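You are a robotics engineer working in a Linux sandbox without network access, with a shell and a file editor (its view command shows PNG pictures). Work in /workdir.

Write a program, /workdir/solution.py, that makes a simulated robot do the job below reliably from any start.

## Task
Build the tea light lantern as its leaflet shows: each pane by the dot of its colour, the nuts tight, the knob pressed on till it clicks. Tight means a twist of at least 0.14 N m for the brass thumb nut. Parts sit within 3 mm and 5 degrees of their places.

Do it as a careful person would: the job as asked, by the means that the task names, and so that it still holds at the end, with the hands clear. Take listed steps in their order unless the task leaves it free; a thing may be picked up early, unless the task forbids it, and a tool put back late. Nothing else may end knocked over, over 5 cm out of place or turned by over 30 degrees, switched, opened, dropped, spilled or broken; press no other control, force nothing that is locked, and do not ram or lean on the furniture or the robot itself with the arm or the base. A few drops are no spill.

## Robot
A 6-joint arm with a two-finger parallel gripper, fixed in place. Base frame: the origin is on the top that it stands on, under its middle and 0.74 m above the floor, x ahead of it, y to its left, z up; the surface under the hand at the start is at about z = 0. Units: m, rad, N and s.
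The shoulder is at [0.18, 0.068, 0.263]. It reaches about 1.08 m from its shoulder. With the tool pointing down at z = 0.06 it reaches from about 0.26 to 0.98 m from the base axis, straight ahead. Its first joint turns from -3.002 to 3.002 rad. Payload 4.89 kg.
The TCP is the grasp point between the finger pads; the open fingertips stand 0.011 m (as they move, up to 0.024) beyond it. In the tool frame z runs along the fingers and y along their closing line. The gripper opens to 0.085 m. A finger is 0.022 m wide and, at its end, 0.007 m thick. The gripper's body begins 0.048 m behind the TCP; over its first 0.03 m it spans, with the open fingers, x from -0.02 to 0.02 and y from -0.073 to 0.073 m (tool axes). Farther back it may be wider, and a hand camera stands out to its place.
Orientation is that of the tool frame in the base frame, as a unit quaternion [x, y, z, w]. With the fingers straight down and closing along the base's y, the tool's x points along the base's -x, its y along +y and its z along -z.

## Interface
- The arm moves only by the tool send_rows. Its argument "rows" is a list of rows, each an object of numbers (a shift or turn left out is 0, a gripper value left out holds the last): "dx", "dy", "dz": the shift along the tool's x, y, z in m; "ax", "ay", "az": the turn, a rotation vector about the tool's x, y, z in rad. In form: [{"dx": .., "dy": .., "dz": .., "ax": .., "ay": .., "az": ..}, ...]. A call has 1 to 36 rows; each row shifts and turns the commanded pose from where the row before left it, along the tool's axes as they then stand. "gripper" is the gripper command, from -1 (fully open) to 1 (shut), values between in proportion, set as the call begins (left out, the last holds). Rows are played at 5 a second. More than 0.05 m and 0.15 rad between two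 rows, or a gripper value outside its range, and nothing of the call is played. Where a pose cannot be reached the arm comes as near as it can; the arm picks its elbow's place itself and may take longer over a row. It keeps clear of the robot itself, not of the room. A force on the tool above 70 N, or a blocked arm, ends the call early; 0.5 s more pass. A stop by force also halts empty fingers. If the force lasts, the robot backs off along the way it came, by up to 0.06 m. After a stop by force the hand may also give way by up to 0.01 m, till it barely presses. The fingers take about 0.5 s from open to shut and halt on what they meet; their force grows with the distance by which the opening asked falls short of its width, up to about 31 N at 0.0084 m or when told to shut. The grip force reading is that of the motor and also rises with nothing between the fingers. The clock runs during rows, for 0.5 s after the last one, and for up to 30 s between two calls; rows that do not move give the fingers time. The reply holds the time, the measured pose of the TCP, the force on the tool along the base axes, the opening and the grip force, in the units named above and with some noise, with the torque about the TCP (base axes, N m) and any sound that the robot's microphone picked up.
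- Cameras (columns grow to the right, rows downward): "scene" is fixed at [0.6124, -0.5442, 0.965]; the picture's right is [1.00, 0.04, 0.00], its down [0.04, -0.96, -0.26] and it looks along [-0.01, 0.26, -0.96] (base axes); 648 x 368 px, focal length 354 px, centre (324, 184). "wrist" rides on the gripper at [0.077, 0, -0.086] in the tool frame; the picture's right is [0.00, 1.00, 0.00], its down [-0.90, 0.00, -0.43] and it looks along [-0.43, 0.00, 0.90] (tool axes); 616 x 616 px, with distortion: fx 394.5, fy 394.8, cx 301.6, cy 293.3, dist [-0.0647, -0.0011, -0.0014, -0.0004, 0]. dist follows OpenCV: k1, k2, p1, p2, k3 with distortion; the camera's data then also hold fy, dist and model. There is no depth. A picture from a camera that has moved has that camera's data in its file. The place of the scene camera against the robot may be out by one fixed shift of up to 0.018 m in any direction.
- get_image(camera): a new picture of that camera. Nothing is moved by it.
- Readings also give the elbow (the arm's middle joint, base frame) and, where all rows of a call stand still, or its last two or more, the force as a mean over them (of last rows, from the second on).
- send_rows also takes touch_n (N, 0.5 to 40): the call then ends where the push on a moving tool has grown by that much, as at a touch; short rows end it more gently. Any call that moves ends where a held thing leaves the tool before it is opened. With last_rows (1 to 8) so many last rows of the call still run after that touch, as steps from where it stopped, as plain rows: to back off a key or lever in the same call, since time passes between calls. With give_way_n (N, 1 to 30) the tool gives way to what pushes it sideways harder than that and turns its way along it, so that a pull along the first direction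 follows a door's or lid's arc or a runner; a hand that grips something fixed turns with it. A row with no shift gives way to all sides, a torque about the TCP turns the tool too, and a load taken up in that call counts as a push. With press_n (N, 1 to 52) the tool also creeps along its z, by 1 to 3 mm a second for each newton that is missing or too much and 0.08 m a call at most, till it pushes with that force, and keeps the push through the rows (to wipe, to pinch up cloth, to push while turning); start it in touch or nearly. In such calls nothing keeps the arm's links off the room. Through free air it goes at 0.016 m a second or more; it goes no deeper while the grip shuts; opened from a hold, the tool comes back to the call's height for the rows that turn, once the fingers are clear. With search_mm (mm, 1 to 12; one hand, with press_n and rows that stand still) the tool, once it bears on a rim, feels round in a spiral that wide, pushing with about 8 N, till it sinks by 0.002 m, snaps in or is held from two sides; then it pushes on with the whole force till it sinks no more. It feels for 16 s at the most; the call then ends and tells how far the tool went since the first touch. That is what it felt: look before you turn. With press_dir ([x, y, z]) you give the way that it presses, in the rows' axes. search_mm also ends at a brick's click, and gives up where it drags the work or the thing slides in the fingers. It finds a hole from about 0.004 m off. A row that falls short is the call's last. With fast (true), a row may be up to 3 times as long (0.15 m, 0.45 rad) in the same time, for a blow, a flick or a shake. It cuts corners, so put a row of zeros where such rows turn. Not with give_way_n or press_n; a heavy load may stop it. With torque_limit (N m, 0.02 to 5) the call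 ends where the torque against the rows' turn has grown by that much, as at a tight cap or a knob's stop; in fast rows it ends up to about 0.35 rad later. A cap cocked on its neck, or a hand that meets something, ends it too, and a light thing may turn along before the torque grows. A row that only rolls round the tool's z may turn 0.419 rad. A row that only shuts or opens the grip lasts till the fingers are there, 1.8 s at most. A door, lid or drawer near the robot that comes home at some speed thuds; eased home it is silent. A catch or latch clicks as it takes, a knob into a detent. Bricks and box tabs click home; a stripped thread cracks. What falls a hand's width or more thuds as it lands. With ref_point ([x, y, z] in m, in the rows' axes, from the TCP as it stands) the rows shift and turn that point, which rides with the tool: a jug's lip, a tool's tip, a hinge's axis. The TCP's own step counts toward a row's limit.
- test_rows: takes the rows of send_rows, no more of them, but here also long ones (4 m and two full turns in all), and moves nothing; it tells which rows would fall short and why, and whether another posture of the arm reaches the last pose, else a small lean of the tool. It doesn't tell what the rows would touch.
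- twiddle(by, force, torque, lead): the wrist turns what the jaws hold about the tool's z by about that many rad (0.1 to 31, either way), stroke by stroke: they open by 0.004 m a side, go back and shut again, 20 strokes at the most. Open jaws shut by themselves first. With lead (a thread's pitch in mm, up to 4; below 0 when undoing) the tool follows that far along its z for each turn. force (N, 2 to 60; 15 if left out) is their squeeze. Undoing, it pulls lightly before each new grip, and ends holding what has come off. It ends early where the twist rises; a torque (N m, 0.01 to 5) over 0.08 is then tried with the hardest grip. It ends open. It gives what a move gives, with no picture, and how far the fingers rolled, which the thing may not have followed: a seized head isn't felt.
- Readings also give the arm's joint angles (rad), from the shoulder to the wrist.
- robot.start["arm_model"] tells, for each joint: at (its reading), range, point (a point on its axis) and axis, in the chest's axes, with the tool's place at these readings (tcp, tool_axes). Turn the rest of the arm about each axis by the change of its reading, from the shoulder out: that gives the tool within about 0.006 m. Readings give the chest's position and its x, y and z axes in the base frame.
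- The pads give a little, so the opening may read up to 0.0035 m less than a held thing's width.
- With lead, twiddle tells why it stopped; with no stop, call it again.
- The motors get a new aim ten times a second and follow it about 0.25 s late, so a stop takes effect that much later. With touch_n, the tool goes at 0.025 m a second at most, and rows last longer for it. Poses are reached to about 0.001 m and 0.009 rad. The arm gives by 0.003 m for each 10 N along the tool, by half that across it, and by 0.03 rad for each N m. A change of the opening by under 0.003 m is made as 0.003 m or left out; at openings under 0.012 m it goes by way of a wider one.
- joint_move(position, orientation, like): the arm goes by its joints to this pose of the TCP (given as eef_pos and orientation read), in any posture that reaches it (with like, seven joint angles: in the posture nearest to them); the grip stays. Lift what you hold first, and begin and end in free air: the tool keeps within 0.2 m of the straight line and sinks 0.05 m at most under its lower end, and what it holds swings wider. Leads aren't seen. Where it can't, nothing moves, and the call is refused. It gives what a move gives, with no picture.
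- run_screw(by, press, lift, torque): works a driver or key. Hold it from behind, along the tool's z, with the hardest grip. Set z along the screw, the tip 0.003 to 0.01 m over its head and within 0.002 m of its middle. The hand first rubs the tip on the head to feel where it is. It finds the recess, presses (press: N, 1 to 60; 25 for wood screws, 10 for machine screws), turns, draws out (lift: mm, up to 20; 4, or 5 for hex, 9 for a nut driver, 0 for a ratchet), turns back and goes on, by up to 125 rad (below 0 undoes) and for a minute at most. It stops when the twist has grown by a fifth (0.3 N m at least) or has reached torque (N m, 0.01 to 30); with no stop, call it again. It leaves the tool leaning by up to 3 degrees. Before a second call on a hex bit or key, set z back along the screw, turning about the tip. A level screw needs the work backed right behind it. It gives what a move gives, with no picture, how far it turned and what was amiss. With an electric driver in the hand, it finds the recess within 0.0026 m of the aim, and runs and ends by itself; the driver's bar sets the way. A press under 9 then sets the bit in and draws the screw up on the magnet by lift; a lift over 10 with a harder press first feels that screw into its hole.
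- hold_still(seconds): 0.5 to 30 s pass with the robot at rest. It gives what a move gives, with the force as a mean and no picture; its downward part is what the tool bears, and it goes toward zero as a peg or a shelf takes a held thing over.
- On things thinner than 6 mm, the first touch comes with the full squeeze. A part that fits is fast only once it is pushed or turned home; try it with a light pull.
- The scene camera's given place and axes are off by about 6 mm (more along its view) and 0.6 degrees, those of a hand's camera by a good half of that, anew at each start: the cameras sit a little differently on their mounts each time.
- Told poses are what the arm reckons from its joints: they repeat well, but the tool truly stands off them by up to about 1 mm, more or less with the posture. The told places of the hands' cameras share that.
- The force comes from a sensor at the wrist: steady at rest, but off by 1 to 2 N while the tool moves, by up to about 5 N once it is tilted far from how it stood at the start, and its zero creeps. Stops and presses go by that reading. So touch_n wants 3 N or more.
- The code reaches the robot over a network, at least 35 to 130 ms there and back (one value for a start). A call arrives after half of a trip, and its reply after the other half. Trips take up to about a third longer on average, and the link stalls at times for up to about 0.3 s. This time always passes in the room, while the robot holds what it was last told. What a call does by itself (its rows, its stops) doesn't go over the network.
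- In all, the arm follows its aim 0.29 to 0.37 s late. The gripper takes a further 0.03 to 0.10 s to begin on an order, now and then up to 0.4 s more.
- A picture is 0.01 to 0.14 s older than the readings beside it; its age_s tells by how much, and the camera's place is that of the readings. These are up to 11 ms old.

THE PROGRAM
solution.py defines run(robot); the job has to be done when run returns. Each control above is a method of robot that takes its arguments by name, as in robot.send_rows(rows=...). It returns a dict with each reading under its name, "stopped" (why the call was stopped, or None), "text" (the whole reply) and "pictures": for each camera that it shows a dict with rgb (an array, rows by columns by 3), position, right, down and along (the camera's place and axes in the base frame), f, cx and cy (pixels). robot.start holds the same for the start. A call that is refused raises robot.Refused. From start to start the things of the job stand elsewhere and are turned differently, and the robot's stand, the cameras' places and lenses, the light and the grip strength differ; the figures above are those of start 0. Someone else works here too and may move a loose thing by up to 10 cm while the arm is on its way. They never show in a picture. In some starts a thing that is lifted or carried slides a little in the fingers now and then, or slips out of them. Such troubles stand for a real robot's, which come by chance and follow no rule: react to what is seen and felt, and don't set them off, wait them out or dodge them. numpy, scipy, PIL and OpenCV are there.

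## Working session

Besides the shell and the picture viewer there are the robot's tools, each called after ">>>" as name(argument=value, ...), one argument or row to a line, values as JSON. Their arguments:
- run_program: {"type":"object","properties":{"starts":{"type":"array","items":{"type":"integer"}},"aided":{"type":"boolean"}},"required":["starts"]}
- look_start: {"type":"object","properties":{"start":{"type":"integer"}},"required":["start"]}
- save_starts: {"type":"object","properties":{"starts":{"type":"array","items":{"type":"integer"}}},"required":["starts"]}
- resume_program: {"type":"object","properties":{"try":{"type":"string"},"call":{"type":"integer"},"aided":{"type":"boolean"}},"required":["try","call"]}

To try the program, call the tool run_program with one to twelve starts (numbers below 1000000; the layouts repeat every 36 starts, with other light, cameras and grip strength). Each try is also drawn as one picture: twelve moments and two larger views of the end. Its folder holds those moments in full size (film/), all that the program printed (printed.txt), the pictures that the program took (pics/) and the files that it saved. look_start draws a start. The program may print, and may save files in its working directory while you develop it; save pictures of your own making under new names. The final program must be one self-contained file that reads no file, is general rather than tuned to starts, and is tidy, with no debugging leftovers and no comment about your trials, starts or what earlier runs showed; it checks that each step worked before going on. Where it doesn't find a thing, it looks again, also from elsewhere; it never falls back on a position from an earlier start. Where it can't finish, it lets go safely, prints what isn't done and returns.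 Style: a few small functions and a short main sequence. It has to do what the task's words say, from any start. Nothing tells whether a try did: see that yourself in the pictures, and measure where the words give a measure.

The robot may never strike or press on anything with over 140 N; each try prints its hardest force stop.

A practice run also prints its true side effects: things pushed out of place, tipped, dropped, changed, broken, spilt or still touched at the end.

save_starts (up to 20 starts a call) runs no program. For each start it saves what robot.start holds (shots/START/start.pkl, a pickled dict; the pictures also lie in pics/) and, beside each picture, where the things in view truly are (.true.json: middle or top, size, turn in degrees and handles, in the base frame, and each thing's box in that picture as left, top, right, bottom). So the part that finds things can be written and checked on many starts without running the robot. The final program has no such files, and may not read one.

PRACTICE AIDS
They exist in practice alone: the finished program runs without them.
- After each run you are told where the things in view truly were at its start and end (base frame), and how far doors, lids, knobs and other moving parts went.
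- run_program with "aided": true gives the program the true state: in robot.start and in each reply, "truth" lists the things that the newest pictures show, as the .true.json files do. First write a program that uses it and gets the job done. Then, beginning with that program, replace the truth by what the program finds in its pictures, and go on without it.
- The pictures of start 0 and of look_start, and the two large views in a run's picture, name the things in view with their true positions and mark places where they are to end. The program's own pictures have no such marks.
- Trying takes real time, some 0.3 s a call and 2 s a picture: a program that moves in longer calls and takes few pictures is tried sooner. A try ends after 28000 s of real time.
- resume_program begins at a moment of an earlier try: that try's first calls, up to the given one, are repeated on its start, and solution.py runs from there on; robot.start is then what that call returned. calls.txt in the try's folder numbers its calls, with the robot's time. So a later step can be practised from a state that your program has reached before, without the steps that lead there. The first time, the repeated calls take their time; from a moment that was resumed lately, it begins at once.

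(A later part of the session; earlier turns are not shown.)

```bash
cd /workdir && cat src/c_arm.py src/d_vision.py
```

```text
# ---------------------------------------------------------------- arm

FIRST_AXIS, SHOULDER_Z, WRIST_SIDE, WRIST_LINK, WRIST_TO_TCP, STRETCH = 60, 263, 134, 100, 242, 812
ROLL_LIMIT = 3.0
FULL_GAP = 85


def posture(tool):
    """The first joint, the last joint and the reach to spare at a tool pose."""
    x, y, z = tool[:3, 3] - WRIST_TO_TCP * tool[:3, 2] - (FIRST_AXIS, 0, SHOULDER_Z)
    first = np.arctan2(y, x) - np.arcsin(min(1, WRIST_SIDE / np.hypot(x, y)))
    side = heading(first + PI / 2)
    link = unit(np.cross(tool[:3, 2], side))
    roll = np.arctan2(np.cross(link, -tool[:3, 0]) @ tool[:3, 2], link @ -tool[:3, 0])
    return first, roll, STRETCH - norm((x, y, z) - WRIST_SIDE * side - WRIST_LINK * link)


def reachable(tool):
    _, roll, spare = posture(tool)
    return abs(roll) < ROLL_LIMIT and spare > 0


def between(start, end, step, turn_step):
    """Poses along a straight line, rolling the way round that the last joint allows."""
    lean = swing(start[:3, 2], end[:3, 2])
    roll = yaw_of(inv(pose(turn=lean) @ start) @ end)
    (first0, roll0, _), (first1, roll1, _) = posture(start), posture(end)
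    roll += 2 * PI * round((roll1 - roll0 - wrap(first1 - first0) - roll) / (2 * PI))
    shift = end[:3, 3] - start[:3, 3]
    count = int(max(1, np.ceil(norm(shift) / step), np.ceil(np.hypot(norm(lean), roll) / turn_step)))
    poses = []
    for part in np.arange(1, count + 1) / count:
        poses.append(pose(turn=lean * part) @ start @ flat(yaw=roll * part))
        poses[-1][:3, 3] = start[:3, 3] + shift * part
    return poses


class Arm:
    """Moves the tool and keeps the latest readings."""

    def __init__(self, robot):
        self.robot = robot
        self.read(robot.start)
        self.aim = self.pose

    def read(self, reply):
        self.reply = reply
        self.pose = pose(np.array(reply["eef_pos"]) * 1000, Rotation.from_quat(reply["orientation"]).as_rotvec())
        self.gap = reply["finger_gap"] * 1000
        self.force = np.array(reply.get("mean force", reply["ft_force"]))
        return reply

    def rows(self, goals, step, turn_step):
        rows, last = [], self.aim
        for goal in goals:
            for target in between(last, goal, step, turn_step):
                change = inv(last) @ target
                values = np.r_[change[:3, 3] / 1000, turn_of(change)]
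                rows.append(dict(zip(("dx", "dy", "dz", "ax", "ay", "az"), values.tolist())))
                last = target
        return rows

    def can_pass(self, *goals):
        return "would fall short" not in self.robot.test_rows(rows=self.rows(goals, 150, 0.7)[:36])

    def move(self, *goals, step=40, turn_step=0.14, **options):
        """Goes through the goals in straight lines; tells whether it got to the last one."""
        rows = self.rows(goals, step, turn_step)
        for first in range(0, len(rows), 36):
            reply = self.read(self.robot.send_rows(rows=rows[first:first + 36], **options))
            if reply["stopped"] or "out of reach" in reply["text"]:
                self.aim = self.pose
                return False
        self.aim = goals[-1]
        return True

    def settle(self):
        """Takes out what the tool stands off its aim by more than the drive's own grain."""
        goal = self.aim
        for _ in range(3):
            shift = self.pose[:3, 3] - goal[:3, 3]
            turn = turn_of(self.pose @ inv(goal))
            shift, turn = shift * (abs(shift) > 0.65), turn * (abs(turn) > 0.006)
            if not shift.any() and not turn.any():
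                break
            self.aim = pose(turn=turn) @ goal
            self.aim[:3, 3] = goal[:3, 3] + shift
            if not self.move(goal):
                break

    def grip(self, gap):
        command = float(np.clip(1 - 2 * gap / FULL_GAP, -1, 1))
        self.read(self.robot.send_rows(rows=[{"dz": 0.0}], gripper=command))




# ---------------------------------------------------------------- pictures

def camera_pose(picture):
    told = np.eye(4)
    told[:3, :3] = Rotation.from_matrix(np.c_[picture["right"], picture["down"], picture["along"]]).as_matrix()
    told[:3, 3] = np.array(picture["position"]) * 1000
    return told


class View:
    """One picture of the wrist camera, taken from a tool pose with the camera at its seat on the hand."""

    def __init__(self, picture, tool, seat, gap, wood):
        self.tool, self.pose = tool, tool @ seat
        self.focus = np.array([picture["f"], picture.get("fy", picture["f"])])
        self.middle = np.array([picture["cx"], picture["cy"]])
        self.lens = picture.get("dist", np.zeros(5))
        self.image = cv2.GaussianBlur(picture["rgb"].astype(np.float32), (0, 0), 0.7)
        logs = np.log(self.image + 8)
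        self.tones = np.dstack([logs.mean(2), -np.diff(logs)]) - wood.astype(np.float32)
        self.masks = {}
        along_x, along_y = (cv2.Sobel(logs, cv2.CV_32F, *order) / 8 for order in ((1, 0), (0, 1)))
        xx, yy, xy = (along_x ** 2).sum(2), (along_y ** 2).sum(2), (along_x * along_y).sum(2)
        self.grain = np.dstack([xx - yy, 2 * xy]) / (xx + yy + 0.002)[..., None]
        self.open = np.ones(self.image.shape[:2], np.uint8)
        for piece in fingers(round(gap)):
            cv2.fillConvexPoly(self.open, cv2.convexHull(self.project(piece, inv(seat)).astype(np.int32)), 0)
        self.open = cv2.erode(self.open, np.ones((7, 7)), borderValue=0)
        self.rgb = picture["rgb"]  # dev

    def mask(self, colour):
        if colour not in self.masks:
            (hue_from, hue_to), (pale, strong), (dark, bright) = COLOURS[colour]
            light, red, yellow = cv2.split(self.tones)
            strength, hue = cv2.cartToPolar(red, yellow, angleInDegrees=True)
            self.masks[colour] = np.float32(((hue - hue_from) % 360 <= hue_to - hue_from) & (pale <= strength)
                                            & (strength < strong) & (dark < light) & (light < bright))
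        return self.masks[colour]

    def project(self, points, to_camera=None):
        local = apply(inv(self.pose) if to_camera is None else to_camera, points)
        x, y = (np.clip(local[..., k] / np.maximum(local[..., 2], 1), -1.5, 1.5) for k in (0, 1))
        k1, k2, p1, p2, k3 = self.lens
        square = x * x + y * y
        gain = 1 + square * (k1 + square * (k2 + square * k3))
        return np.stack([x * gain + 2 * p1 * x * y + p2 * (square + 2 * x * x),
                         y * gain + 2 * p2 * x * y + p1 * (square + 2 * y * y)], -1) * self.focus + self.middle

    def shows(self, pixels):
        return sample(self.open, pixels, cv2.INTER_NEAREST) > 0

    def edges(self, shape, place, others=(), most=600):
        """The edges of a shape that nothing hides, in the shape's own frame."""
        eye = (inv(place) @ self.pose)[:3, 3]
        points, directions = shape.outline(eye)
        points, directions = (array[::len(points) // most + 1] for array in (points, directions))
        rays = points[:, None] + unit(eye - points)[:, None] * (np.arange(1, 42) ** 1.3)[:, None]
        free = self.shows(self.project(apply(place, points))) & (shape.distance(rays).min(1) > -0.15)
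        rays = apply(place, rays)
        for other in others:
            near = free & (norm(rays[..., :2] - other.pose[:2, 3], axis=2).min(1) < other.shape.radius + 30)
            if near.any():
                free[near] = other.distance(rays[near]).min(1) > 0.8
        return points[free], directions[free]

    def normals(self, points, directions):
        pixels = self.project(points)
        return pixels, unit(self.project(points + 0.1 * directions) - pixels)[:, ::-1] * (1, -1)

    def agreement(self, pixels, normals):
        """How well the picture's edges run across the normals at these pixels, from -1 to 1."""
        grain = sample(self.grain, pixels)
        return grain[..., 0] * (normals[:, 0] ** 2 - normals[:, 1] ** 2) + grain[..., 1] * 2 * normals.prod(1)

    def snap(self, pixels, normals, reach):
        """Moves each pixel along its normal onto the clearest edge; tells also which found one."""
        steps = np.arange(-reach - 1, reach + 1.1, 0.5)
        lines = pixels[:, None] + normals[:, None] * steps[:, None]
        beside = normals[:, None, ::-1] * (1, -1)
        profile = sum(sample(self.image, lines + k * beside, cv2.INTER_CUBIC) for k in (-1, 0, 1)) / 3
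        slope, steps = norm(profile[:, 2:] - profile[:, :-2], axis=2), steps[1:-1]
        peaks = (slope[:, 1:-1] >= slope[:, 2:]) & (slope[:, 1:-1] >= slope[:, :-2]) & (slope[:, 1:-1] > 3)
        best = np.argmax(peaks * (slope ** 0.5 * np.exp(-0.5 * (steps / reach) ** 2))[:, 1:-1], axis=1) + 1
        left, top, right = (slope[np.arange(len(best)), best + k] for k in (-1, 0, 1))
        offset = steps[best] + 0.25 * (left - right) / np.minimum(left - 2 * top + right, -1e-6)
        return pixels + normals * offset[:, None], peaks.any(1)


def sample(image, pixels, method=cv2.INTER_LINEAR):
    shape = pixels.shape[:-1]
    if not pixels.size:
        return np.zeros(shape + image.shape[2:])
    values = cv2.remap(image, pixels.reshape(-1, shape[-1], 2).astype(np.float32), None, method)
    return values.reshape(shape + image.shape[2:])


def match(views, shape, place, reach, turns=(0.0,), others=(), axes=None):
    """The pose at which a shape's edges fit best, and how well they do.

    The shape is slid along the x and y of the axes and turned about their z; by default they lie level.
    """
    axes = flat(*place[:3, 3]) if axes is None else axes
    steps = np.linspace(-reach, reach, 2 * min(16, int(reach * 1.6)) + 1)
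    shifts = np.array(list(itertools.product(steps, steps)))
    best, best_score = place, -1.0
    for turn in turns:
        trial = axes @ flat(yaw=turn) @ inv(axes) @ place
        total, count = np.zeros(len(shifts)), 30
        for view in views:
            points, directions = view.edges(shape, trial, others, 150)
            points = apply(trial, points)
            pixels, normals = view.normals(points, directions @ trial[:3, :3].T)
            drift = np.array([view.project(points + axis) - pixels for axis in axes[:3, :2].T])
            total += view.agreement(pixels + np.tensordot(shifts, drift, 1), normals).sum(1)
            count += len(points)
        if total.max() / count > best_score:
            best, best_score = pose(axes[:3, :2] @ shifts[total.argmax()]) @ trial, total.max() / count
    return best, best_score


def fit_edges(views, shape, to_camera, changes, spread, others=(), reaches=(3, 2, 1.5)):
    """The small changes that lay a shape's edges onto the pictures' edges.

    to_camera(changes, view) is the shape's pose in that camera; spread tells how large each change may be.
    """
    for reach in reaches:
        pairs = []
        for view in views:
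            place = view.pose @ to_camera(changes, view)
            points, directions = view.edges(shape, place, others)
            pixels, normals = view.normals(apply(place, points), directions @ place[:3, :3].T)
            pixels, found = view.snap(pixels, normals, reach)
            pairs.append((view, points[found], pixels[found], normals[found]))

        def misses(values):
            across = np.concatenate([((view.project(points, to_camera(values, view)) - pixels) * normals).sum(1)
                                     for view, points, pixels, normals in pairs])
            scale = max(0.4, reach / 5)
            return np.r_[np.sign(across) * np.sqrt(np.log1p((across / scale) ** 2)), values / spread]

        changes = least_squares(misses, changes, x_scale=spread, max_nfev=12).x
    return changes


def refine(views, shape, place, spread, others=(), axes=None):
    """Fits a pose to a fraction of a pixel; spread bounds the shifts along the axes and the turns about them."""
    axes = place if axes is None else axes
    free = np.nonzero(spread)[0]

    def moved(changes):
        values = np.zeros(6)
        values[free] = changes
        return axes @ pose(values[:3], values[3:]) @ inv(axes) @ place

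    return moved(fit_edges(views, shape, lambda changes, view: inv(view.pose) @ moved(changes),
                           np.zeros(len(free)), np.array(spread)[free], others))


def calibrate(views, base):
    """Fits the base and the camera's seat on the hand to pictures from all round the base."""
    def to_camera(changes, view):
        return inv(view.pose @ pose(changes[:3], changes[3:6])) @ base @ pose(changes[6:9], changes[9:])

    def misses(changes):
        return np.r_[np.ravel([view.project(plate, to_camera(changes, view)) - pixels
                               for view, pixels in zip(views, seen)]), changes / spread]

    spread = np.array([5, 5, 5, 0.02, 0.02, 0.02, 10, 10, 0.3, 0.001, 0.001, 0.1])
    plate = np.c_[CORNERS, np.full(4, PLATE_TOP)]
    seen = [view.project(apply(match([view], BASE, base, 32, np.arange(-6, 7, 1.5) * DEG)[0], plate)) for view in views]
    rough = least_squares(misses, np.zeros(12), x_scale=spread, loss="cauchy", f_scale=4).x
    changes = fit_edges(views, BASE, to_camera, rough, spread, reaches=(8, 5, 3, 2, 1.5))
    return pose(changes[:3], changes[3:6]), base @ pose(changes[6:9], changes[9:])


# ---------------------------------------------------------------- finding things

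# Hue in degrees, saturation and brightness of each material, all taken against the table's wood.
COLOURS = {"table": ((-180, 180), (0, 0.075), (-1.2, 0.7)),
           "slate": ((-140, -100), (0.25, 0.55), (-2.0, -0.2)),
           "wax": ((-150, -105), (0.13, 0.3), (-0.1, 2)),
           "cork": ((36, 62), (0.14, 0.32), (-0.8, 0.3)),
           "walnut": ((-35, 36), (0.11, 0.42), (-3, -0.3)),
           "copper": ((15, 45), (0.33, 1.0), (-3, 2)),
           "brass": ((66, 115), (0.25, 3), (-3, 2)),
           "red": ((-35, 24), (0.36, 3), (-3, 2)),
           "yellow": ((68, 98), (0.25, 3), (-3, 2)),
           "green": ((98, 205), (0.22, 3), (-3, 0)),
           "blue": ((-116, -55), (0.22, 3), (-3, 0))}
DOT_TONES = {"red": (0.75, -0.2), "yellow": (0.06, 0.75), "green": (-0.65, 0.25), "blue": (-0.57, -0.8)}
WOOD = np.array([4.85, 0.12, 0.27])


def colour_share(views, colour, points):
    """At each point, the share of the pictures showing it that have this colour there, and their number."""
    hits = count = np.zeros(points.shape[:-1], np.float32)
    for view in views:
        pixels = view.project(points)
        shown = view.shows(pixels)
        hits, count = hits + sample(view.mask(colour), pixels) * shown, count + shown
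    return hits / np.maximum(count, 1), count


def spots(views, shape, centre, span, level, most):
    """The likeliest places for a shape, going by its colour alone."""
    steps = np.arange(-span, span, 2.5)
    grid = np.dstack([*np.meshgrid(centre[0] + steps, centre[1] + steps), np.full((len(steps),) * 2, level)])
    heights = {max(shape.height * 0.9, shape.height - 9), shape.height * 0.45}
    filled = np.prod([colour_share(views, shape.colour, grid + UP * z)[0] for z in heights], axis=0)
    size = shape.radius / 2.5 * (0.3 if shape in PANES else 0.5)
    peaks = cv2.GaussianBlur(filled, (0, 0), size) - cv2.GaussianBlur(filled, (0, 0), size * 2)
    found = []
    while len(found) < most and peaks.max() > 0.025:
        spot = grid[np.unravel_index(peaks.argmax(), peaks.shape)]
        near = norm(grid - spot, axis=2) < shape.radius * 1.3
        found.append(np.average(grid[near], 0, np.maximum(peaks[near] - 0.5 * peaks.max(), 0)))
        peaks[norm(grid - found[-1], axis=2) < shape.radius * 1.5] = 0
    return found


def facing(views, point, most=3):
    """The pictures that show a point best."""
    showing = [view for view in views if view.shows(view.project(point + np.c_[oblong(8, 8), np.zeros(4)])).all()]
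    return sorted(showing, key=lambda view: norm(view.pose[:3, 3] - point))[:most]


def search(views, shape, place, reach, others=()):
    """The best fit of a shape near a place, however it is turned, and how well it fits."""
    step = 3.5 / norm(shape.bodies[0].half)
    turns = np.arange(0, min(shape.period, PI / 2 if shape is POST else PI), step) if shape.period else (0,)
    place, _ = match(views, shape, place, reach, turns, others)
    return locate(views, shape, place, others)


def locate(views, shape, place, others=(), reach=5):
    """The exact pose of a shape that stands about at a place, and how well it fits there."""
    turns = np.arange(-3, 4) / norm(shape.bodies[0].half) if shape.period else (0,)
    place, _ = match(views, shape, place, reach, turns, others)
    place = refine(views, shape, place, (3, 3, 0, 0.05 * (shape in PANES), 0, 0.1 * bool(shape.period)), others)
    return match(views, shape, place, 0, np.arange(4 if shape is POST else 1) * PI / 2, others)


def has_colour(views, shape, place):
    return colour_share(views, shape.colour, apply(place, shape.inside))[0].mean() > 0.4
```

```bash
cd /workdir && cat src/e_bench.py src/f_work.py
```

```text
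# ---------------------------------------------------------------- the bench

# The loose parts: how many there are of each and how high they stand before the work begins.
KIT = {FRAME: (1, 12), COWL: (1, 0), POST: (4, 0), **{pane: (1, 6) for pane in PANES},
       HOLDER: (1, 0), COASTER: (1, 0), TEA_LIGHT: (1, 0), NUT: (4, 0), KNOB: (1, 0)}
GOOD_FIT = 0.42


def bearing(point):
    return np.arctan2(point[1], point[0])


class Bench:
    """The arm, its camera and what they know of the things on the table."""

    def __init__(self, robot):
        self.robot, self.arm = robot, Arm(robot)
        self.told_seat = inv(self.arm.pose) @ camera_pose(robot.start["pictures"]["wrist"])
        self.seat, self.wood = self.told_seat, WOOD
        self.views, self.loose, self.built = [], [], []
        self.base = self.held = self.hold = None
        self.dots = {}

    def things(self, but=None):
        return [thing for thing in [self.base, *self.built, *self.loose] if thing and thing not in (but, self.held)]

    def look(self):
        picture = self.robot.get_image(camera="wrist")["pictures"]["wrist"]
        view = View(picture, camera_pose(picture) @ inv(self.told_seat), self.seat, self.arm.gap, self.wood)
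        self.views = self.views[-19:] + [view]
        snap(self, picture)  # dev
        return view

    def route(self, goal):
        """Waypoints to a pose over the top of everything, or None where the arm cannot go that way."""
        height = 165
        if self.held:
            lowest = apply(self.arm.aim @ self.hold, self.held.shape.edges[:, :3])[:, 2].min()
            height = max(height, (170 if self.held.shape is KNOB else 135) + self.arm.aim[2, 3] - lowest)
        if any(thing.shape is COWL for thing in self.built) and not self.held:
            height = 210
        start, end = (raised(tool, max(0, height - tool[2, 3])) for tool in (self.arm.aim, goal))
        if norm(goal[:2, 3] - self.arm.aim[:2, 3]) < 15 and norm(turn_of(inv(goal) @ self.arm.aim)) < 0.15:
            return [goal]
        change = wrap(bearing(end[:2, 3]) - bearing(start[:2, 3]))
        middle = bearing(start[:2, 3]) + change / 2
        detours = [[], [pointing(heading(middle) * 520 + UP * max(start[2, 3], end[2, 3]), middle)],
                   [flat(yaw=change / 3) @ start], [flat(yaw=-change / 3) @ end]]
        for detour in detours:
            if self.arm.can_pass(start, *detour, end, goal):
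                return [start, *detour, end, goal]
        return None

    def travel(self, goal):
        route = self.route(goal) if reachable(goal) else None
        return route is not None and self.arm.move(*route)

    def look_at(self, point, distance, yaw, leans=(-15, 0, -30, 15, 30)):
        """A picture with a point a little above its middle, from the first lean that the arm can take."""
        for lean in leans:
            tool = pointing((0, 0, 0), yaw, lean * DEG)
            tool[:3, 3] = point - apply(tool @ self.seat, (0, -0.12 * distance, distance))
            if self.travel(tool):
                return self.look()
        return None

    def find_base(self):
        scene = camera_pose(self.robot.start["pictures"]["scene"])
        guess = bearing(scene[:3, 3] - scene[:3, 2] * scene[2, 3] / scene[2, 2])
        for turn in (0, 25, -25, 55, -55, 90, -90, 125, -125):
            yaw = guess + turn * DEG
            if not self.travel(pointing(heading(yaw) * 480 + UP * 380, yaw)):
                continue
            view = self.look()
            for spot in spots([view], BASE, heading(yaw) * 650, 500, 0, 2):
                place, score = search([view], BASE, flat(*spot), 25)
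                note("base", place[:2, 3], score)  # dev
                if score > 0.55:
                    self.base = Thing(BASE, place)
                    return
        raise Trouble("the base was not found")

    def study_base(self):
        """Looks at the base from all round: that gives the camera's seat, the wood's tone and the dots."""
        top = apply(self.base.pose, UP * PLATE_TOP)
        ways = [(0, -15), (-75, 10), (-160, -15), (60, 10), (130, -15)]
        views = [self.look_at(top, 285, bearing(top) + yaw * DEG, (lean, 0, -25)) for yaw, lean in ways]
        views = [view for view in views if view]
        correction, place = calibrate(views, self.base.pose)
        self.seat, self.base.pose = self.seat @ correction, flat(*place[:3, 3], yaw_of(place))
        for view in views:
            view.pose = view.tool @ self.seat
        note("seat", correction[:3, 3], turn_of(correction) * 1000, place[:3, 3], yaw_of(place) / DEG)  # dev
        if len(views) < 3 or match(views, BASE, self.base.pose, 0)[1] < 0.6:
            raise Trouble("the base could not be measured")

        def tone(outline, z):
            points = apply(self.base.pose, np.c_[outline, np.full(len(outline), z)])
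            return np.median(np.vstack([sample(view.tones, view.project(points))[view.shows(view.project(points))]
                                        for view in views]), axis=0)

        change = tone(np.vstack([circle(radius) for radius in (115, 135, 155)]), 0)
        self.wood, self.views = self.wood + change, views
        for view in views:
            view.tones -= change
        tones = np.array([tone(circle(3, DOT * x, DOT * y, 8), PLATE_TOP)[1:] for x, y in SIDES])
        order = min(itertools.permutations(DOT_TONES), key=lambda names: norm(tones - [DOT_TONES[n] for n in names]))
        self.dots = {colour: side for side, colour in enumerate(order)}

    def survey(self, shift=0):
        """Pictures of the whole work area."""
        yaw, distance = bearing(self.base.pose[:2, 3]), norm(self.base.pose[:2, 3])
        stations = [(distance + 130, -150, 10), (distance / 2 + 170, -150, -10), (290, -130, -25),
                    (290, 130, -25), (distance / 2 + 170, 150, -10), (distance + 130, 150, 10)]
        views = [self.look_at(heading(yaw) * (ahead - shift) + heading(yaw + PI / 2) * (aside - shift), 450, yaw,
                              (lean, lean - 15, lean + 15)) for ahead, aside, lean in stations]
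        return [view for view in views if view]

    def spot_parts(self, views, shapes):
        """Adds the loose parts of these shapes that the pictures show and that are not known yet."""
        for shape in shapes:
            count, level = KIT[shape]
            for spot in spots(views, shape, self.base.pose[:3, 3], 540, level, count + 3):
                if sum(thing.shape is shape for thing in self.built + self.loose) == count:
                    break
                middle = spot + UP * shape.height / 2
                nearest = facing(views, middle)
                if not nearest or any(thing.distance(middle) < 0 for thing in self.things()):
                    continue
                place, score = search(nearest, shape, flat(*spot), max(10, shape.radius / 2), self.things())
                note("spot", shape.name, place[:2, 3], round(yaw_of(place) / DEG), score)  # dev
                if score > GOOD_FIT and has_colour(nearest, shape, place) and not any(
                        thing.distance(apply(place, UP * shape.height / 2)) < 3 for thing in self.things()):
                    self.loose.append(Thing(shape, place))


# ---------------------------------------------------------------- picking and placing

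# For each shape: its width between the pads, the height of the fingertips on it, how far off its middle it is held.
GRIPS = {COASTER: (56, 6.5, 0), HOLDER: (44, 6.5, 0), TEA_LIGHT: (38, 12, 0), POST: (20, 54, 0),
         **{pane: (3, 50, 0) for pane in PANES}, FRAME: (31, 1, 45.5), NUT: (22, 5, 0), COWL: (28, 24, 0),
         KNOB: (24, 8, 0)}
SPARE = 18


def hand_points(tool, gap):
    return apply(tool, np.vstack([*fingers(round(gap)), HAND_BODY]))


def clearance(points, things):
    """How near the points come to any of the things."""
    gaps = [30.0]
    for thing in things:
        near = norm(points[:, :2] - thing.pose[:2, 3], axis=1) < thing.shape.radius + 30
        gaps.extend(thing.distance(points[near]))
    return min(gaps)


def doubt(points, views):
    """The share of the points behind which no picture has shown the bare table."""
    points = points[points[:, 2] < 250][::5]
    seen = colour_share(views, "table", points)[0] > 0
    return np.average(~seen, weights=np.where(points[:, 2] < 120, 3, 1))


def grasps(thing):
    """Tool poses that would hold a standing thing, each with its lean."""
    width, tips, aside = GRIPS[thing.shape]
    yaws = np.arange(0, 2 * PI, PI if thing.shape in PANES else PI / 2 if thing.shape.period else PI / 12)
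    leans = (0,) if thing.shape is FRAME else (0, *range(-42, 43, 6))
    for lean, yaw in itertools.product(np.unique(leans) * DEG, yaws):
        behind = -np.clip(lean * 25, -14, 14) if thing.shape in PANES else 0
        tool = flat(yaw=yaw) @ pointing((behind, aside, tips + 11 * abs(np.sin(lean))), 0, lean)
        yield thing.pose @ tool @ flat(z=-fingertip(width)), lean


def strain(tool):
    """Grows as a pose nears the end of the arm's range or the robot's own body."""
    first, roll, spare = posture(tool)
    wrist = norm((tool[:2, 3] - WRIST_TO_TCP * tool[:2, 2]) - (FIRST_AXIS, 0))
    return abs(roll) / 8 + max(0, 295 - wrist) / 4 + max(0, -1.88 - first) * 40 + max(0, 10 - spare) / 5


def placings(bench, shape, hold, seats):
    """The seats, in their turns, at which a thing held like this can be set in; the best comes first."""
    found = []
    for seat in seats:
        seat = bench.base.pose @ seat
        first = 0 if shape.period else yaw_of(bench.base.pose) - yaw_of(seat @ inv(hold))
        for yaw in first + np.arange(0, 2 * PI, shape.period or PI / 2):
            tool = seat @ flat(yaw=yaw) @ inv(hold)
            if not (reachable(tool) and reachable(raised(tool, 120))):
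                continue
            if shape in (NUT, KNOB) and tilt_of(tool) < PI - 2 * DEG:
                continue
            lifts = (0, 5, 10, 15, 20, 25) if shape in PANES else (0,)
            for lift in lifts:
                room = clearance(hand_points(raised(tool, lift), GRIPS[shape][0] + 8), bench.things())
                if room > 1.2:
                    cost = max(0, 5 - room) + strain(tool) + lift / 5
                    found.append((cost, len(found), inv(bench.base.pose) @ seat @ flat(yaw=yaw), lift))
                    break
    return [(seat, lift) for _, _, seat, lift in sorted(found)]


def plan_grasp(bench, thing, seats):
    """The best grasp that the arm can get to, and the way to the pose from which to look first."""
    opening = GRIPS[thing.shape][0] + SPARE
    others, ranked = bench.things(but=thing), []
    for tool, lean in grasps(thing):
        if reachable(tool) and reachable(raised(tool, max(90, 170 - tool[2, 3]))):
            points = hand_points(tool, opening)
            room = clearance(points, others)
            if room > 1:
                cost = abs(lean) * 12 + 4 * doubt(points, bench.views) + max(0, 12 - room) / 5 + strain(tool)
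                ranked.append((cost, len(ranked), tool))
    ranked = [(cost + 6 * (not placings(bench, thing.shape, inv(tool) @ thing.pose, seats)), index, tool)
              for cost, index, tool in sorted(ranked)[:40]]
    for cost, _, tool in sorted(ranked):
        route = bench.route(raised(tool, 80))
        if route and bench.arm.can_pass(*route, tool):
            note("grasp", thing.shape.name, tool[:3, 3], "cost", cost, "posture", np.array(posture(tool)), "lean", (PI - tilt_of(tool)) / DEG)  # dev
            return tool, route
    raise Trouble(f"the {thing.shape.name} is out of reach")


def pick(bench, thing, seats):
    arm, shape = bench.arm, thing.shape
    width = GRIPS[shape][0]
    tool, route = plan_grasp(bench, thing, seats)
    grasp = inv(thing.pose) @ tool
    arm.move(*route, gripper=-1.0)
    views = []
    for aside in (45, -45) if shape in PANES else (0,):
        if aside:
            arm.move(route[-1] @ flat(y=aside, z=-15))
        views.append(bench.look())
    view = views[-1]
    others = bench.things(but=thing) + [Thing(RACK, flat(*thing.pose[:2, 3], 0, yaw_of(thing.pose)))] * (shape in PANES)
    place, score = locate(views, shape, thing.pose, others, 8)
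    if shape in PANES: show(views[0], shape, place)  # dev
    note("hover", shape.name, (inv(thing.pose) @ place)[:3, 3], turn_of(inv(thing.pose) @ place) / DEG, score)  # dev
    show(view, shape, place)  # dev
    thing.pose = place @ flat(yaw=-round(yaw_of(inv(thing.pose) @ place) / (PI / 2)) * PI / 2)
    tool = thing.pose @ grasp
    thing.pose = place
    arm.grip(width + SPARE)
    arm.move(raised(tool, 80))
    arm.move(raised(tool, shape.height - GRIPS[shape][1] + 8))
    arm.settle()
    landed = arm.move(tool, step=4, touch_n=6)
    arm.settle()
    arm.grip(0)
    view = bench.look()
    place = refine([view], shape, thing.pose, (3, 3, 0, 0.05 * (shape in PANES), 0, 0.1 * bool(shape.period)), others)
    show(view, shape, place)  # dev
    note("closed", landed, "gap", arm.gap, "force", arm.force, (inv(tool) @ view.tool)[:3, 3], "moved", (inv(view.tool) @ place - inv(view.tool) @ thing.pose)[:3, 3], match([view], shape, place, 0)[1])  # dev
    thing.pose = place
    bench.held, bench.hold = thing, inv(view.tool) @ place
    arm.move(raised(arm.aim, 25), step=8)
    note("lifted", arm.gap, arm.force)  # dev


def check_hold(bench, view):
    shape = bench.held.shape
    axes = view.tool @ pose((0, 0, 12), (PI / 2, 0, 0))
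    place = refine([view], shape, view.tool @ bench.hold, (1, 1, 0.3, 0.01, 0.01, 0.03), axes=axes)
    change = inv(axes) @ place @ inv(view.tool @ bench.hold) @ axes
    note("hold", change[:3, 3], turn_of(change) / DEG, match([view], shape, place, 0)[1], "gap", bench.arm.gap)  # dev
    show(view, shape, place)  # dev


def line_up(bench, goal):
    """Brings the held thing's foot exactly to a pose."""
    arm = bench.arm
    arm.move(goal @ inv(bench.hold))
    for _ in range(5):
        miss = (goal - arm.pose @ bench.hold)[:3, 3]
        note("  miss", miss)  # dev
        if abs(miss[:2]).max() < 0.58:
            break
        arm.move(pose(np.round(miss) * (1, 1, 0)) @ arm.aim)


def lower(bench, depth, step, force):
    arm = bench.arm
    arrived = arm.move(raised(arm.aim, -depth), step=step, touch_n=force)
    note("  lower", round(depth, 1), arrived, "foot", (inv(bench.base.pose) @ arm.pose @ bench.hold)[:3, 3], arm.force, arm.reply["stopped"], [l for l in arm.reply["text"].split("\n") if "sound" in l or "hear" in l])  # dev
    return arrived


def foot_height(bench):
    return (inv(bench.base.pose) @ bench.arm.pose @ bench.hold)[2, 3]


def insert(bench, seats, entry):
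    arm, thing = bench.arm, bench.held
    seat, lift = placings(bench, thing.shape, bench.hold, seats)[0]
    note("seat", seat[:3, 3], "lift", lift)  # dev
    above = raised(seat, entry + 5 - seat[2, 3])
    bench.travel(raised(bench.base.pose @ above, 4) @ inv(bench.hold))
    view = bench.look()
    check_hold(bench, view)
    thing.pose = view.tool @ bench.hold
    place, score = locate([view], BASE, bench.base.pose, bench.built + [thing], 3)
    note("base moved", (inv(bench.base.pose) @ place)[:3, 3], turn_of(inv(bench.base.pose) @ place)[2] / DEG, score)  # dev
    bench.base.pose = place
    line_up(bench, bench.base.pose @ above)
    if lower(bench, 9, 1, 4):
        if foot_height(bench) > seat[2, 3] + 8:
            lower(bench, foot_height(bench) - seat[2, 3] - 6, 3, 6)
        lower(bench, foot_height(bench) - seat[2, 3] + 6, 1, 6)
    thing.pose = bench.base.pose @ seat
    return seat


def release(bench):
    arm, thing = bench.arm, bench.held
    arm.grip(GRIPS[thing.shape][0] + 10)
    bench.held = None
    bench.loose.remove(thing)
    bench.built.append(thing)
    arm.move(raised(arm.aim, 10), raised(arm.aim, 70))
    arm.grip(85)
    view = bench.look()
    place = refine([view], thing.shape, thing.pose, (2, 2, 2, 0, 0, 0.1 * bool(thing.shape.period)), bench.things(but=thing))
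    note("left", (inv(thing.pose) @ place)[:3, 3], turn_of(inv(thing.pose) @ place) / DEG, match([view], thing.shape, place, 0, others=bench.things(but=thing))[1])  # dev
    show(view, thing.shape, place)  # dev
```

```bash
cd /workdir && cat devhooks.py t1.py dev.py shows.py; ls runs
```

```text
import pickle as _pk, time as _time
_log=[None]; _t0=_time.time(); _shown=[]; _bench=[None]; _count=[0]
def note(*a):
    if _log[0] is None: _log[0]=open('log.txt','w')
    def f(x):
        if isinstance(x,np.ndarray): return '['+' '.join('%.2f'%v if abs(v)<10 else '%.1f'%v for v in x.ravel())+']'
        if isinstance(x,(float,np.floating)): return '%.2f'%x
        if isinstance(x,(tuple,list)): return '('+' '.join(f(y) for y in x)+')'
        return str(x)
    t=_bench[0].arm.reply['t'] if _bench[0] else 0
    print('%4.0f'%t,*map(f,a),file=_log[0],flush=True)
def snap(bench,picture):
    _bench[0]=bench; _count[0]+=1
    v=bench.views[-1]; v.number=_count[0]
    _pk.dump(dict(tool=v.tool,seat=bench.seat,gap=bench.arm.gap,wood=bench.wood,held=bench.held and bench.held.shape.name,hold=bench.hold,t=bench.arm.reply['t'],
        things=[(t.shape.name,t.pose) for t in bench.things()]),open('view%03d.pkl'%_count[0],'wb'))
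def show(view,shape,place,others=()):
    p=view.project(apply(place,view.edges(shape,place,others)[0])); q=view.project(apply(place,shape.edges[:,:3]))
    c=(q.min(0)+q.max(0))/2; h=int(min(308,max(q.max(0)-q.min(0))/2+25)); lo=np.clip(c-h,0,616-2*h).astype(int); z=300/(2*h)
    im=cv2.resize(view.rgb[lo[1]:lo[1]+2*h,lo[0]:lo[0]+2*h,::-1],(300,300),interpolation=cv2.INTER_CUBIC if z>1 else cv2.INTER_AREA)
    for r in (p-lo+.5)*z-.5: cv2.circle(im,tuple(np.round(r*16).astype(int).tolist()),10,(255,255,0),-1,cv2.LINE_AA,4)
    cv2.putText(im,'%s v%d t%.0f'%(shape.name,view.number,_bench[0].arm.reply['t']),(3,14),0,.45,(0,255,0),1)
    _shown.append(1); cv2.imwrite('show%03d.jpg'%len(_shown),im)
_SH={s.name:s for s in [BASE,*KIT]}
def checkpoint(bench,tag):
    bench.robot.hold_still(seconds=0.5)
    d=dict(seat=bench.seat,told_seat=bench.told_seat,wood=bench.wood,dots=bench.dots,base=bench.base.pose,aim=bench.arm.aim,
        loose=[(t.shape.name,t.pose) for t in bench.loose],built=[(t.shape.name,t.pose) for t in bench.built])
    _pk.dump(d,open('cp_%s.pkl'%tag,'wb')); note('CHECKPOINT',tag,'real',_time.time()-_t0)
def restore(robot,path):
    d=_pk.load(open(path,'rb')); b=Bench.__new__(Bench); b.robot=robot; b.arm=Arm(robot); b.arm.aim=d['aim']
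    b.seat,b.told_seat,b.wood,b.dots=d['seat'],d['told_seat'],d['wood'],d['dots']; b.base=Thing(BASE,d['base']); b.views=[]; b.held=b.hold=None
    b.loose=[Thing(_SH[n],p) for n,p in d['loose']]; b.built=[Thing(_SH[n],p) for n,p in d['built']]; _bench[0]=b
    import os; b.views=load_views(os.path.dirname(path))[:12] if os.path.exists(os.path.dirname(path)+'/cp_survey.pkl') else []
    return b
def load_views(d,which=None):
    import glob,json
    fs=[f for f in sorted(glob.glob(d+'/pics/*_wrist.png'),key=lambda f:int(f.split('/')[-1].split('_')[0]))]; ps=sorted(glob.glob(d+'/view*.pkl')); fs=fs[len(fs)-len(ps):]; out=[]
    last=_pk.load(open(ps[-1],'rb'))
    for k,(f,p) in enumerate(zip(fs,ps),1):
        if which is not None and k not in which: continue
        P=json.load(open(f[:-4]+'.json')); P['rgb']=cv2.imread(f)[:,:,::-1].copy(); m=_pk.load(open(p,'rb'))
        v=View(P,m['tool'],last['seat'],m['gap'],last['wood']); v.number=k; v.meta=m; v.things=[Thing(_SH[n],q) for n,q in m['things']]; out.append(v)
    return out

def txt(r): return ' | '.join(l for l in r['text'].split('\n') if not l.startswith(('chest','elbow','orientation','joint','joints')))
def run(robot):
    bench=restore(robot,'/workdir/runs/014_start0/cp_panes.pkl'); bench.views=load_views('/workdir/runs/012_start0',range(2,13)); arm=bench.arm
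    def do(shape,seat,entry):
        pick(bench,[t for t in bench.loose if t.shape is shape][0],[seat]); insert(bench,[seat],entry)
    do(FRAME,flat(z=95),112); release(bench)
    checkpoint(bench,'frame')
    for k,lead in enumerate((1.0,1.5)):
        do(NUT,flat(*CORNERS[k],105),112)
        for n in range(3):
            r=arm.read(robot.twiddle(by=20,force=15,torque=0.2,lead=lead)); arm.aim=arm.pose; note(txt(r),'foot',foot_height(bench)); show(bench.look(),NUT,arm.pose@bench.hold)
            if 'twist' in r['text'] and 'rose' in r['text']: break
        release(bench)
    checkpoint(bench,'nuts')
    do(COWL,flat(z=100),105); release(bench)
    checkpoint(bench,'cowl')
    do(KNOB,flat(z=142),150)
    for f in (10,20,30,45):
        r=arm.read(robot.send_rows(rows=[{}]*6,press_n=f)); arm.aim=arm.pose; note(f,txt(r),'foot',foot_height(bench))
    show(bench.look(),KNOB,arm.pose@bench.hold)
    release(bench)
"""offline helpers"""
import glob,json,pickle,time,os,sys
_src=''.join(open(f).read() for f in sorted(glob.glob('/workdir/src/*.py')))
exec(compile(_src+open('/workdir/devhooks.py').read(),'sol','exec'))
np.set_printoptions(precision=2,suppress=True,linewidth=200)
CAM=np.eye(4); CAM[:3,:3]=np.c_[(0,1,0),(-0.9026,0,-0.4305),(-0.4305,0,0.9026)]; CAM[:3,3]=(76,0.8,-86.9)
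def pic(f):
    P=json.load(open(f[:-4]+'.json')); P['rgb']=cv2.imread(f)[:,:,::-1].copy(); return P
def mkview(P,gap=85,mount=np.eye(4),wood=WOOD):
    return View(P,camera_pose(P)@inv(CAM),CAM@mount,gap,wood)
def truth(k):
    out={}
    for c in ('scene','wrist'):
        for t in json.load(open(f'/workdir/shots/{k%36}/pics/000_{c}.true.json'))['things']:
            out[(t['name'],tuple(t['centre']))]=t
    res=[]
    for t in out.values():
        n=t['name']; S=[s for s in [BASE,COASTER,HOLDER,TEA_LIGHT,POST,FRAME,NUT,COWL,KNOB]+PANES if s.name in n]
        if not S: continue
        res.append(Thing(S[0],flat(t['centre'][0]*1000,t['centre'][1]*1000,t['foot_top_z'][0]*1000,t['yaw']*DEG)))
    return res
def overlay(v,things,z=2,box=None,others=True,size=None):
    pts=[v.project(apply(t.pose,v.edges(t.shape,t.pose,[o for o in things if o is not t] if others else [])[0])) for t in things]
    p=np.vstack(pts) if pts else np.zeros((0,2))
    lo,hi=(np.array([0,0]),np.array([616,616]))
    if box is not None:
        q=v.project(apply(box.pose,box.shape.edges[:,:3])); c=(q.min(0)+q.max(0))/2; h=int(min(308,max(q.max(0)-q.min(0))/2+12))
        lo=np.clip(c-h,0,616-2*h).astype(int); hi=lo+2*h
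    if size: z=size/(hi[0]-lo[0])
    im=v.rgb[:,:,::-1].copy()
    cs,_=cv2.findContours(v.open,cv2.RETR_LIST,cv2.CHAIN_APPROX_NONE); cv2.drawContours(im,cs,-1,(0,0,255),1)
    s=int(round((hi[0]-lo[0])*z)); im=cv2.resize(im[lo[1]:hi[1],lo[0]:hi[0]],(s,s),interpolation=cv2.INTER_CUBIC if z>1 else cv2.INTER_AREA)
    for q in (p-lo+.5)*z-.5: cv2.circle(im,tuple(np.round(q*16).astype(int).tolist()),14,(255,255,0),-1,cv2.LINE_AA,4)
    return im
def sheet(ims,cols,out='/workdir/v/a.png'):
    ims=list(ims)
    while len(ims)%cols: ims.append(ims[0]*0)
    cv2.imwrite(out,np.vstack([np.hstack(ims[i:i+cols]) for i in range(0,len(ims),cols)]))
STARTS=[2,4,7,9,13,14,15,17,19,32,33]
def wrists(k): return [pic(f) for f in sorted(glob.glob(f'/workdir/runs/009_start{k}/pics/*wrist.png'))[-12:]]
import sys,glob,cv2,numpy as np
d=sys.argv[1]; fs=sorted(glob.glob(d+'/show*.jpg'))
if len(sys.argv)>2: fs=eval('fs[%s]'%sys.argv[2])
ims=[cv2.imread(f) for f in fs]; cols=min(len(ims),int(sys.argv[3]) if len(sys.argv)>3 else 6)
while len(ims)%cols: ims.append(ims[0]*0)
cv2.imwrite('/workdir/v/a.png',np.vstack([np.hstack(ims[i:i+cols]) for i in range(0,len(ims),cols)]))
002_start1
004_start0
005_start0
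006_start0
007_start0
008_start0
009_start13
009_start14
009_start15
009_start17
009_start19
009_start2
009_start32
009_start33
009_start4
009_start5
009_start7
009_start9
010_start14
010_start5
010_start9
011_start14
011_start9
012_start0
013_start0
014_start0
015_start0
```

```bash
cd /workdir && cat runs/012_start0/log.txt | head -150; ls runs/012_start0 | head -30
```

```text
   3 base [604.4 -306.6] 0.65
  23 seat [-2.57 2.26 4.72] [-3.11 3.46 -11.6] [608.7 -308.8 -0.01] 46.55
  40 spot frame [503.6 -20.6] 36 0.71
  40 spot cowl [413.9 -372.4] 0 0.76
  40 spot post [771.6 -112.8] 175 0.10
  40 spot post [369.0 -192.0] -74 0.64
  40 spot post [341.1 -240.2] -54 0.58
  40 spot post [374.5 -121.5] 179 0.66
  40 spot post [426.8 -250.3] -60 0.69
  40 spot red pane [805.7 -455.4] 145 0.51
  40 spot yellow pane [758.6 -524.6] 145 0.58
  40 spot green pane [829.1 -424.0] 144 0.53
  40 spot blue pane [776.4 -495.3] 145 0.56
  40 spot holder [533.3 -153.2] 0 0.81
  40 spot coaster [334.6 -55.0] 0 0.67
  40 spot tea light [257.4 235.1] 0 0.25
  40 spot tea light [633.1 -144.4] 0 0.80
  40 spot nut [657.0 -446.7] 0 0.70
  40 spot nut [580.1 -449.9] 0 0.70
  40 spot nut [688.3 -405.1] 0 0.71
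  40 spot nut [538.8 -484.0] 0 0.68
  40 spot knob [681.5 -190.6] 0 0.55
  40 {'red': 0, 'yellow': 1, 'green': 2, 'blue': 3}
  40 CHECKPOINT survey real 40.19
  40 grasp coaster [334.6 -57.8 27.8] cost 2.07 posture [-0.80 -2.38 654.3] lean 8.00
  57 hover coaster [0.15 -0.57 0.00] [0.00 0.00 0.00] 0.59
  64 closed True gap 54.20 force [-0.16 -0.04 -0.16] [0.06 -0.35 -0.17] moved [-0.21 0.11 0.03] 0.40
  66 lifted 54.20 [0.20 -0.30 -0.50]
  66 place (4.82 3.14 5.19)
  72 hold [-0.32 0.63 0.01] [0.06 0.28 0.74] 0.49 gap 54.20
  72 base moved [0.24 -0.40 0.00] 0.01 0.58
  73   miss [0.54 0.89 0.12]
  74   miss [-0.46 -0.41 0.42]
  74   miss [-0.46 -0.31 0.32]
  76   miss [0.44 0.69 0.32]
  76   miss [0.54 -0.41 0.52]
  80   lower 9 False foot [0.03 -0.74 18.7] [-0.10 0.10 0.30] stopped in row 8: the force on the tool changed by as much as was asked; the commanded pose now lies on the row's line, as far along as the tool got ()
  83 left [0.56 0.85 1.17] [0.00 0.00 0.00] 0.61
  83 CHECKPOINT 0 real 70.24
  83 grasp holder [533.3 -153.2 28.3] cost 0.03 posture [-0.59 -0.06 432.8] lean 0.00
  88 hover holder [0.11 0.05 0.00] [0.00 0.00 0.00] 0.62
  96 closed True gap 43.70 force [0.36 -0.49 0.29] [0.16 0.09 -0.08] moved [-0.41 0.46 0.00] 0.55
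  98 lifted 43.70 [0.30 -0.10 -1.30]
  98 place (6.92 5.24 3.09)
 101 hold [0.43 -0.46 -0.05] [-0.09 0.17 0.23] 0.55 gap 43.70
 101 base moved [-0.09 0.13 0.00] 0.01 0.61
 103   miss [0.57 -0.76 0.28]
 104   miss [-0.33 0.14 -0.32]
 106   lower 9 True foot [0.02 -0.48 26.3] [-0.20 0.00 1.90] None ()
 108   lower 8.30 False foot [0.05 -0.40 26.3] [-0.10 -0.40 1.50] stopped in row 5: the force on the tool changed by as much as was asked; the commanded pose now lies on the row's line, as far along as the tool got ()
 112 left [1.05 -0.83 -2.91] [0.00 0.00 -0.00] 0.60
 112 CHECKPOINT 1 real 95.89
 112 grasp tea light [633.1 -144.4 34.7] cost 0.04 posture [-0.48 0.05 336.2] lean 0.00
 116 hover tea light [0.54 -1.12 0.00] [0.00 0.00 0.00] 0.65
 122 closed True gap 37.10 force [-0.24 -0.50 0.72] [0.13 0.01 0.23] moved [-0.01 0.42 -0.00] 0.34
 124 lifted 37.10 [-0.10 -0.30 -0.80]
 124 place (7.76 5.24 2.24)
 127 hold [0.79 -3.29 0.01] [-0.41 -0.05 -2.26] 0.62 gap 37.10
 127 base moved [0.21 -0.07 0.00] 0.02 0.62
 128   miss [0.24 0.61 -0.38]
 129   miss [0.04 -0.59 -0.18]
 130   miss [0.04 -0.59 -0.18]
 131   miss [0.04 0.71 0.12]
 132   miss [0.04 0.61 0.12]
 136   lower 9 True foot [0.40 0.29 33.7] [0.10 -0.40 -0.30] None ()
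 138   lower 13.70 False foot [0.56 -0.06 28.1] [-0.10 -0.50 1.00] stopped in row 10: the force on the tool changed by as much as was asked; the commanded pose now lies on the row's line, as far along as the tool got ()
 142 left [0.99 -0.51 -0.77] [0.00 0.00 0.00] 0.59
 142 CHECKPOINT 2 real 122.83
 142 grasp post [369.0 -192.0 78.0] cost 0.13 posture [-0.93 0.36 567.1] lean 0.00
 146 hover post [0.56 0.63 0.00] [0.00 0.00 0.27] 0.59
 153 closed True gap 19.90 force [0.05 -0.55 0.17] [0.00 -0.65 0.54] moved [0.04 0.18 -0.00] 0.52
 154 lifted 19.90 [-0.30 -0.70 -0.90]
 154 place (0.17 0.00 11.18)
 159 hold [-0.59 0.55 -0.06] [0.07 -0.17 -0.43] 0.54 gap 19.90
 159 base moved [-0.09 0.36 0.00] -0.03 0.68
 160   miss [-0.95 0.65 -0.05]
 161   miss [0.35 -0.45 0.05]
 162   miss [0.45 -0.45 0.05]
 163   miss [0.25 0.55 0.15]
 164   miss [-0.65 0.45 0.15]
 168   lower 9 True foot [47.8 47.9 108.2] [-0.10 -0.70 0.00] None ()
 174   lower 86.20 True foot [47.9 47.6 21.2] [-0.40 -0.90 0.40] None ()
 176   lower 11.20 False foot [47.5 48.1 19.6] [-0.40 -0.20 0.90] stopped in row 6: the force on the tool changed by as much as was asked; the commanded pose now lies on the row's line, as far along as the tool got ()
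 180 left [-0.52 -0.11 0.10] [0.00 0.00 -0.92] 0.57
 180 CHECKPOINT 3 real 158.85
 180 grasp post [341.1 -240.2 78.0] cost 0.04 posture [-1.08 -0.14 560.8] lean 0.00
 185 hover post [0.04 0.38 0.00] [0.00 0.00 2.77] 0.59
 193 closed True gap 19.90 force [-0.05 -0.60 0.29] [-0.37 -0.35 -0.02] moved [-0.26 0.35 -0.00] 0.54
 194 lifted 19.90 [0.10 -0.40 -0.90]
calls.txt
cp_0.pkl
cp_1.pkl
cp_2.pkl
cp_3.pkl
cp_survey.pkl
film
film.png
log.txt
pics
printed.txt
show001.jpg
show002.jpg
show003.jpg
show004.jpg
show005.jpg
show006.jpg
show007.jpg
show008.jpg
show009.jpg
show010.jpg
show011.jpg
show012.jpg
show013.jpg
show014.jpg
show015.jpg
show016.jpg
show017.jpg
show018.jpg
solution.py
```

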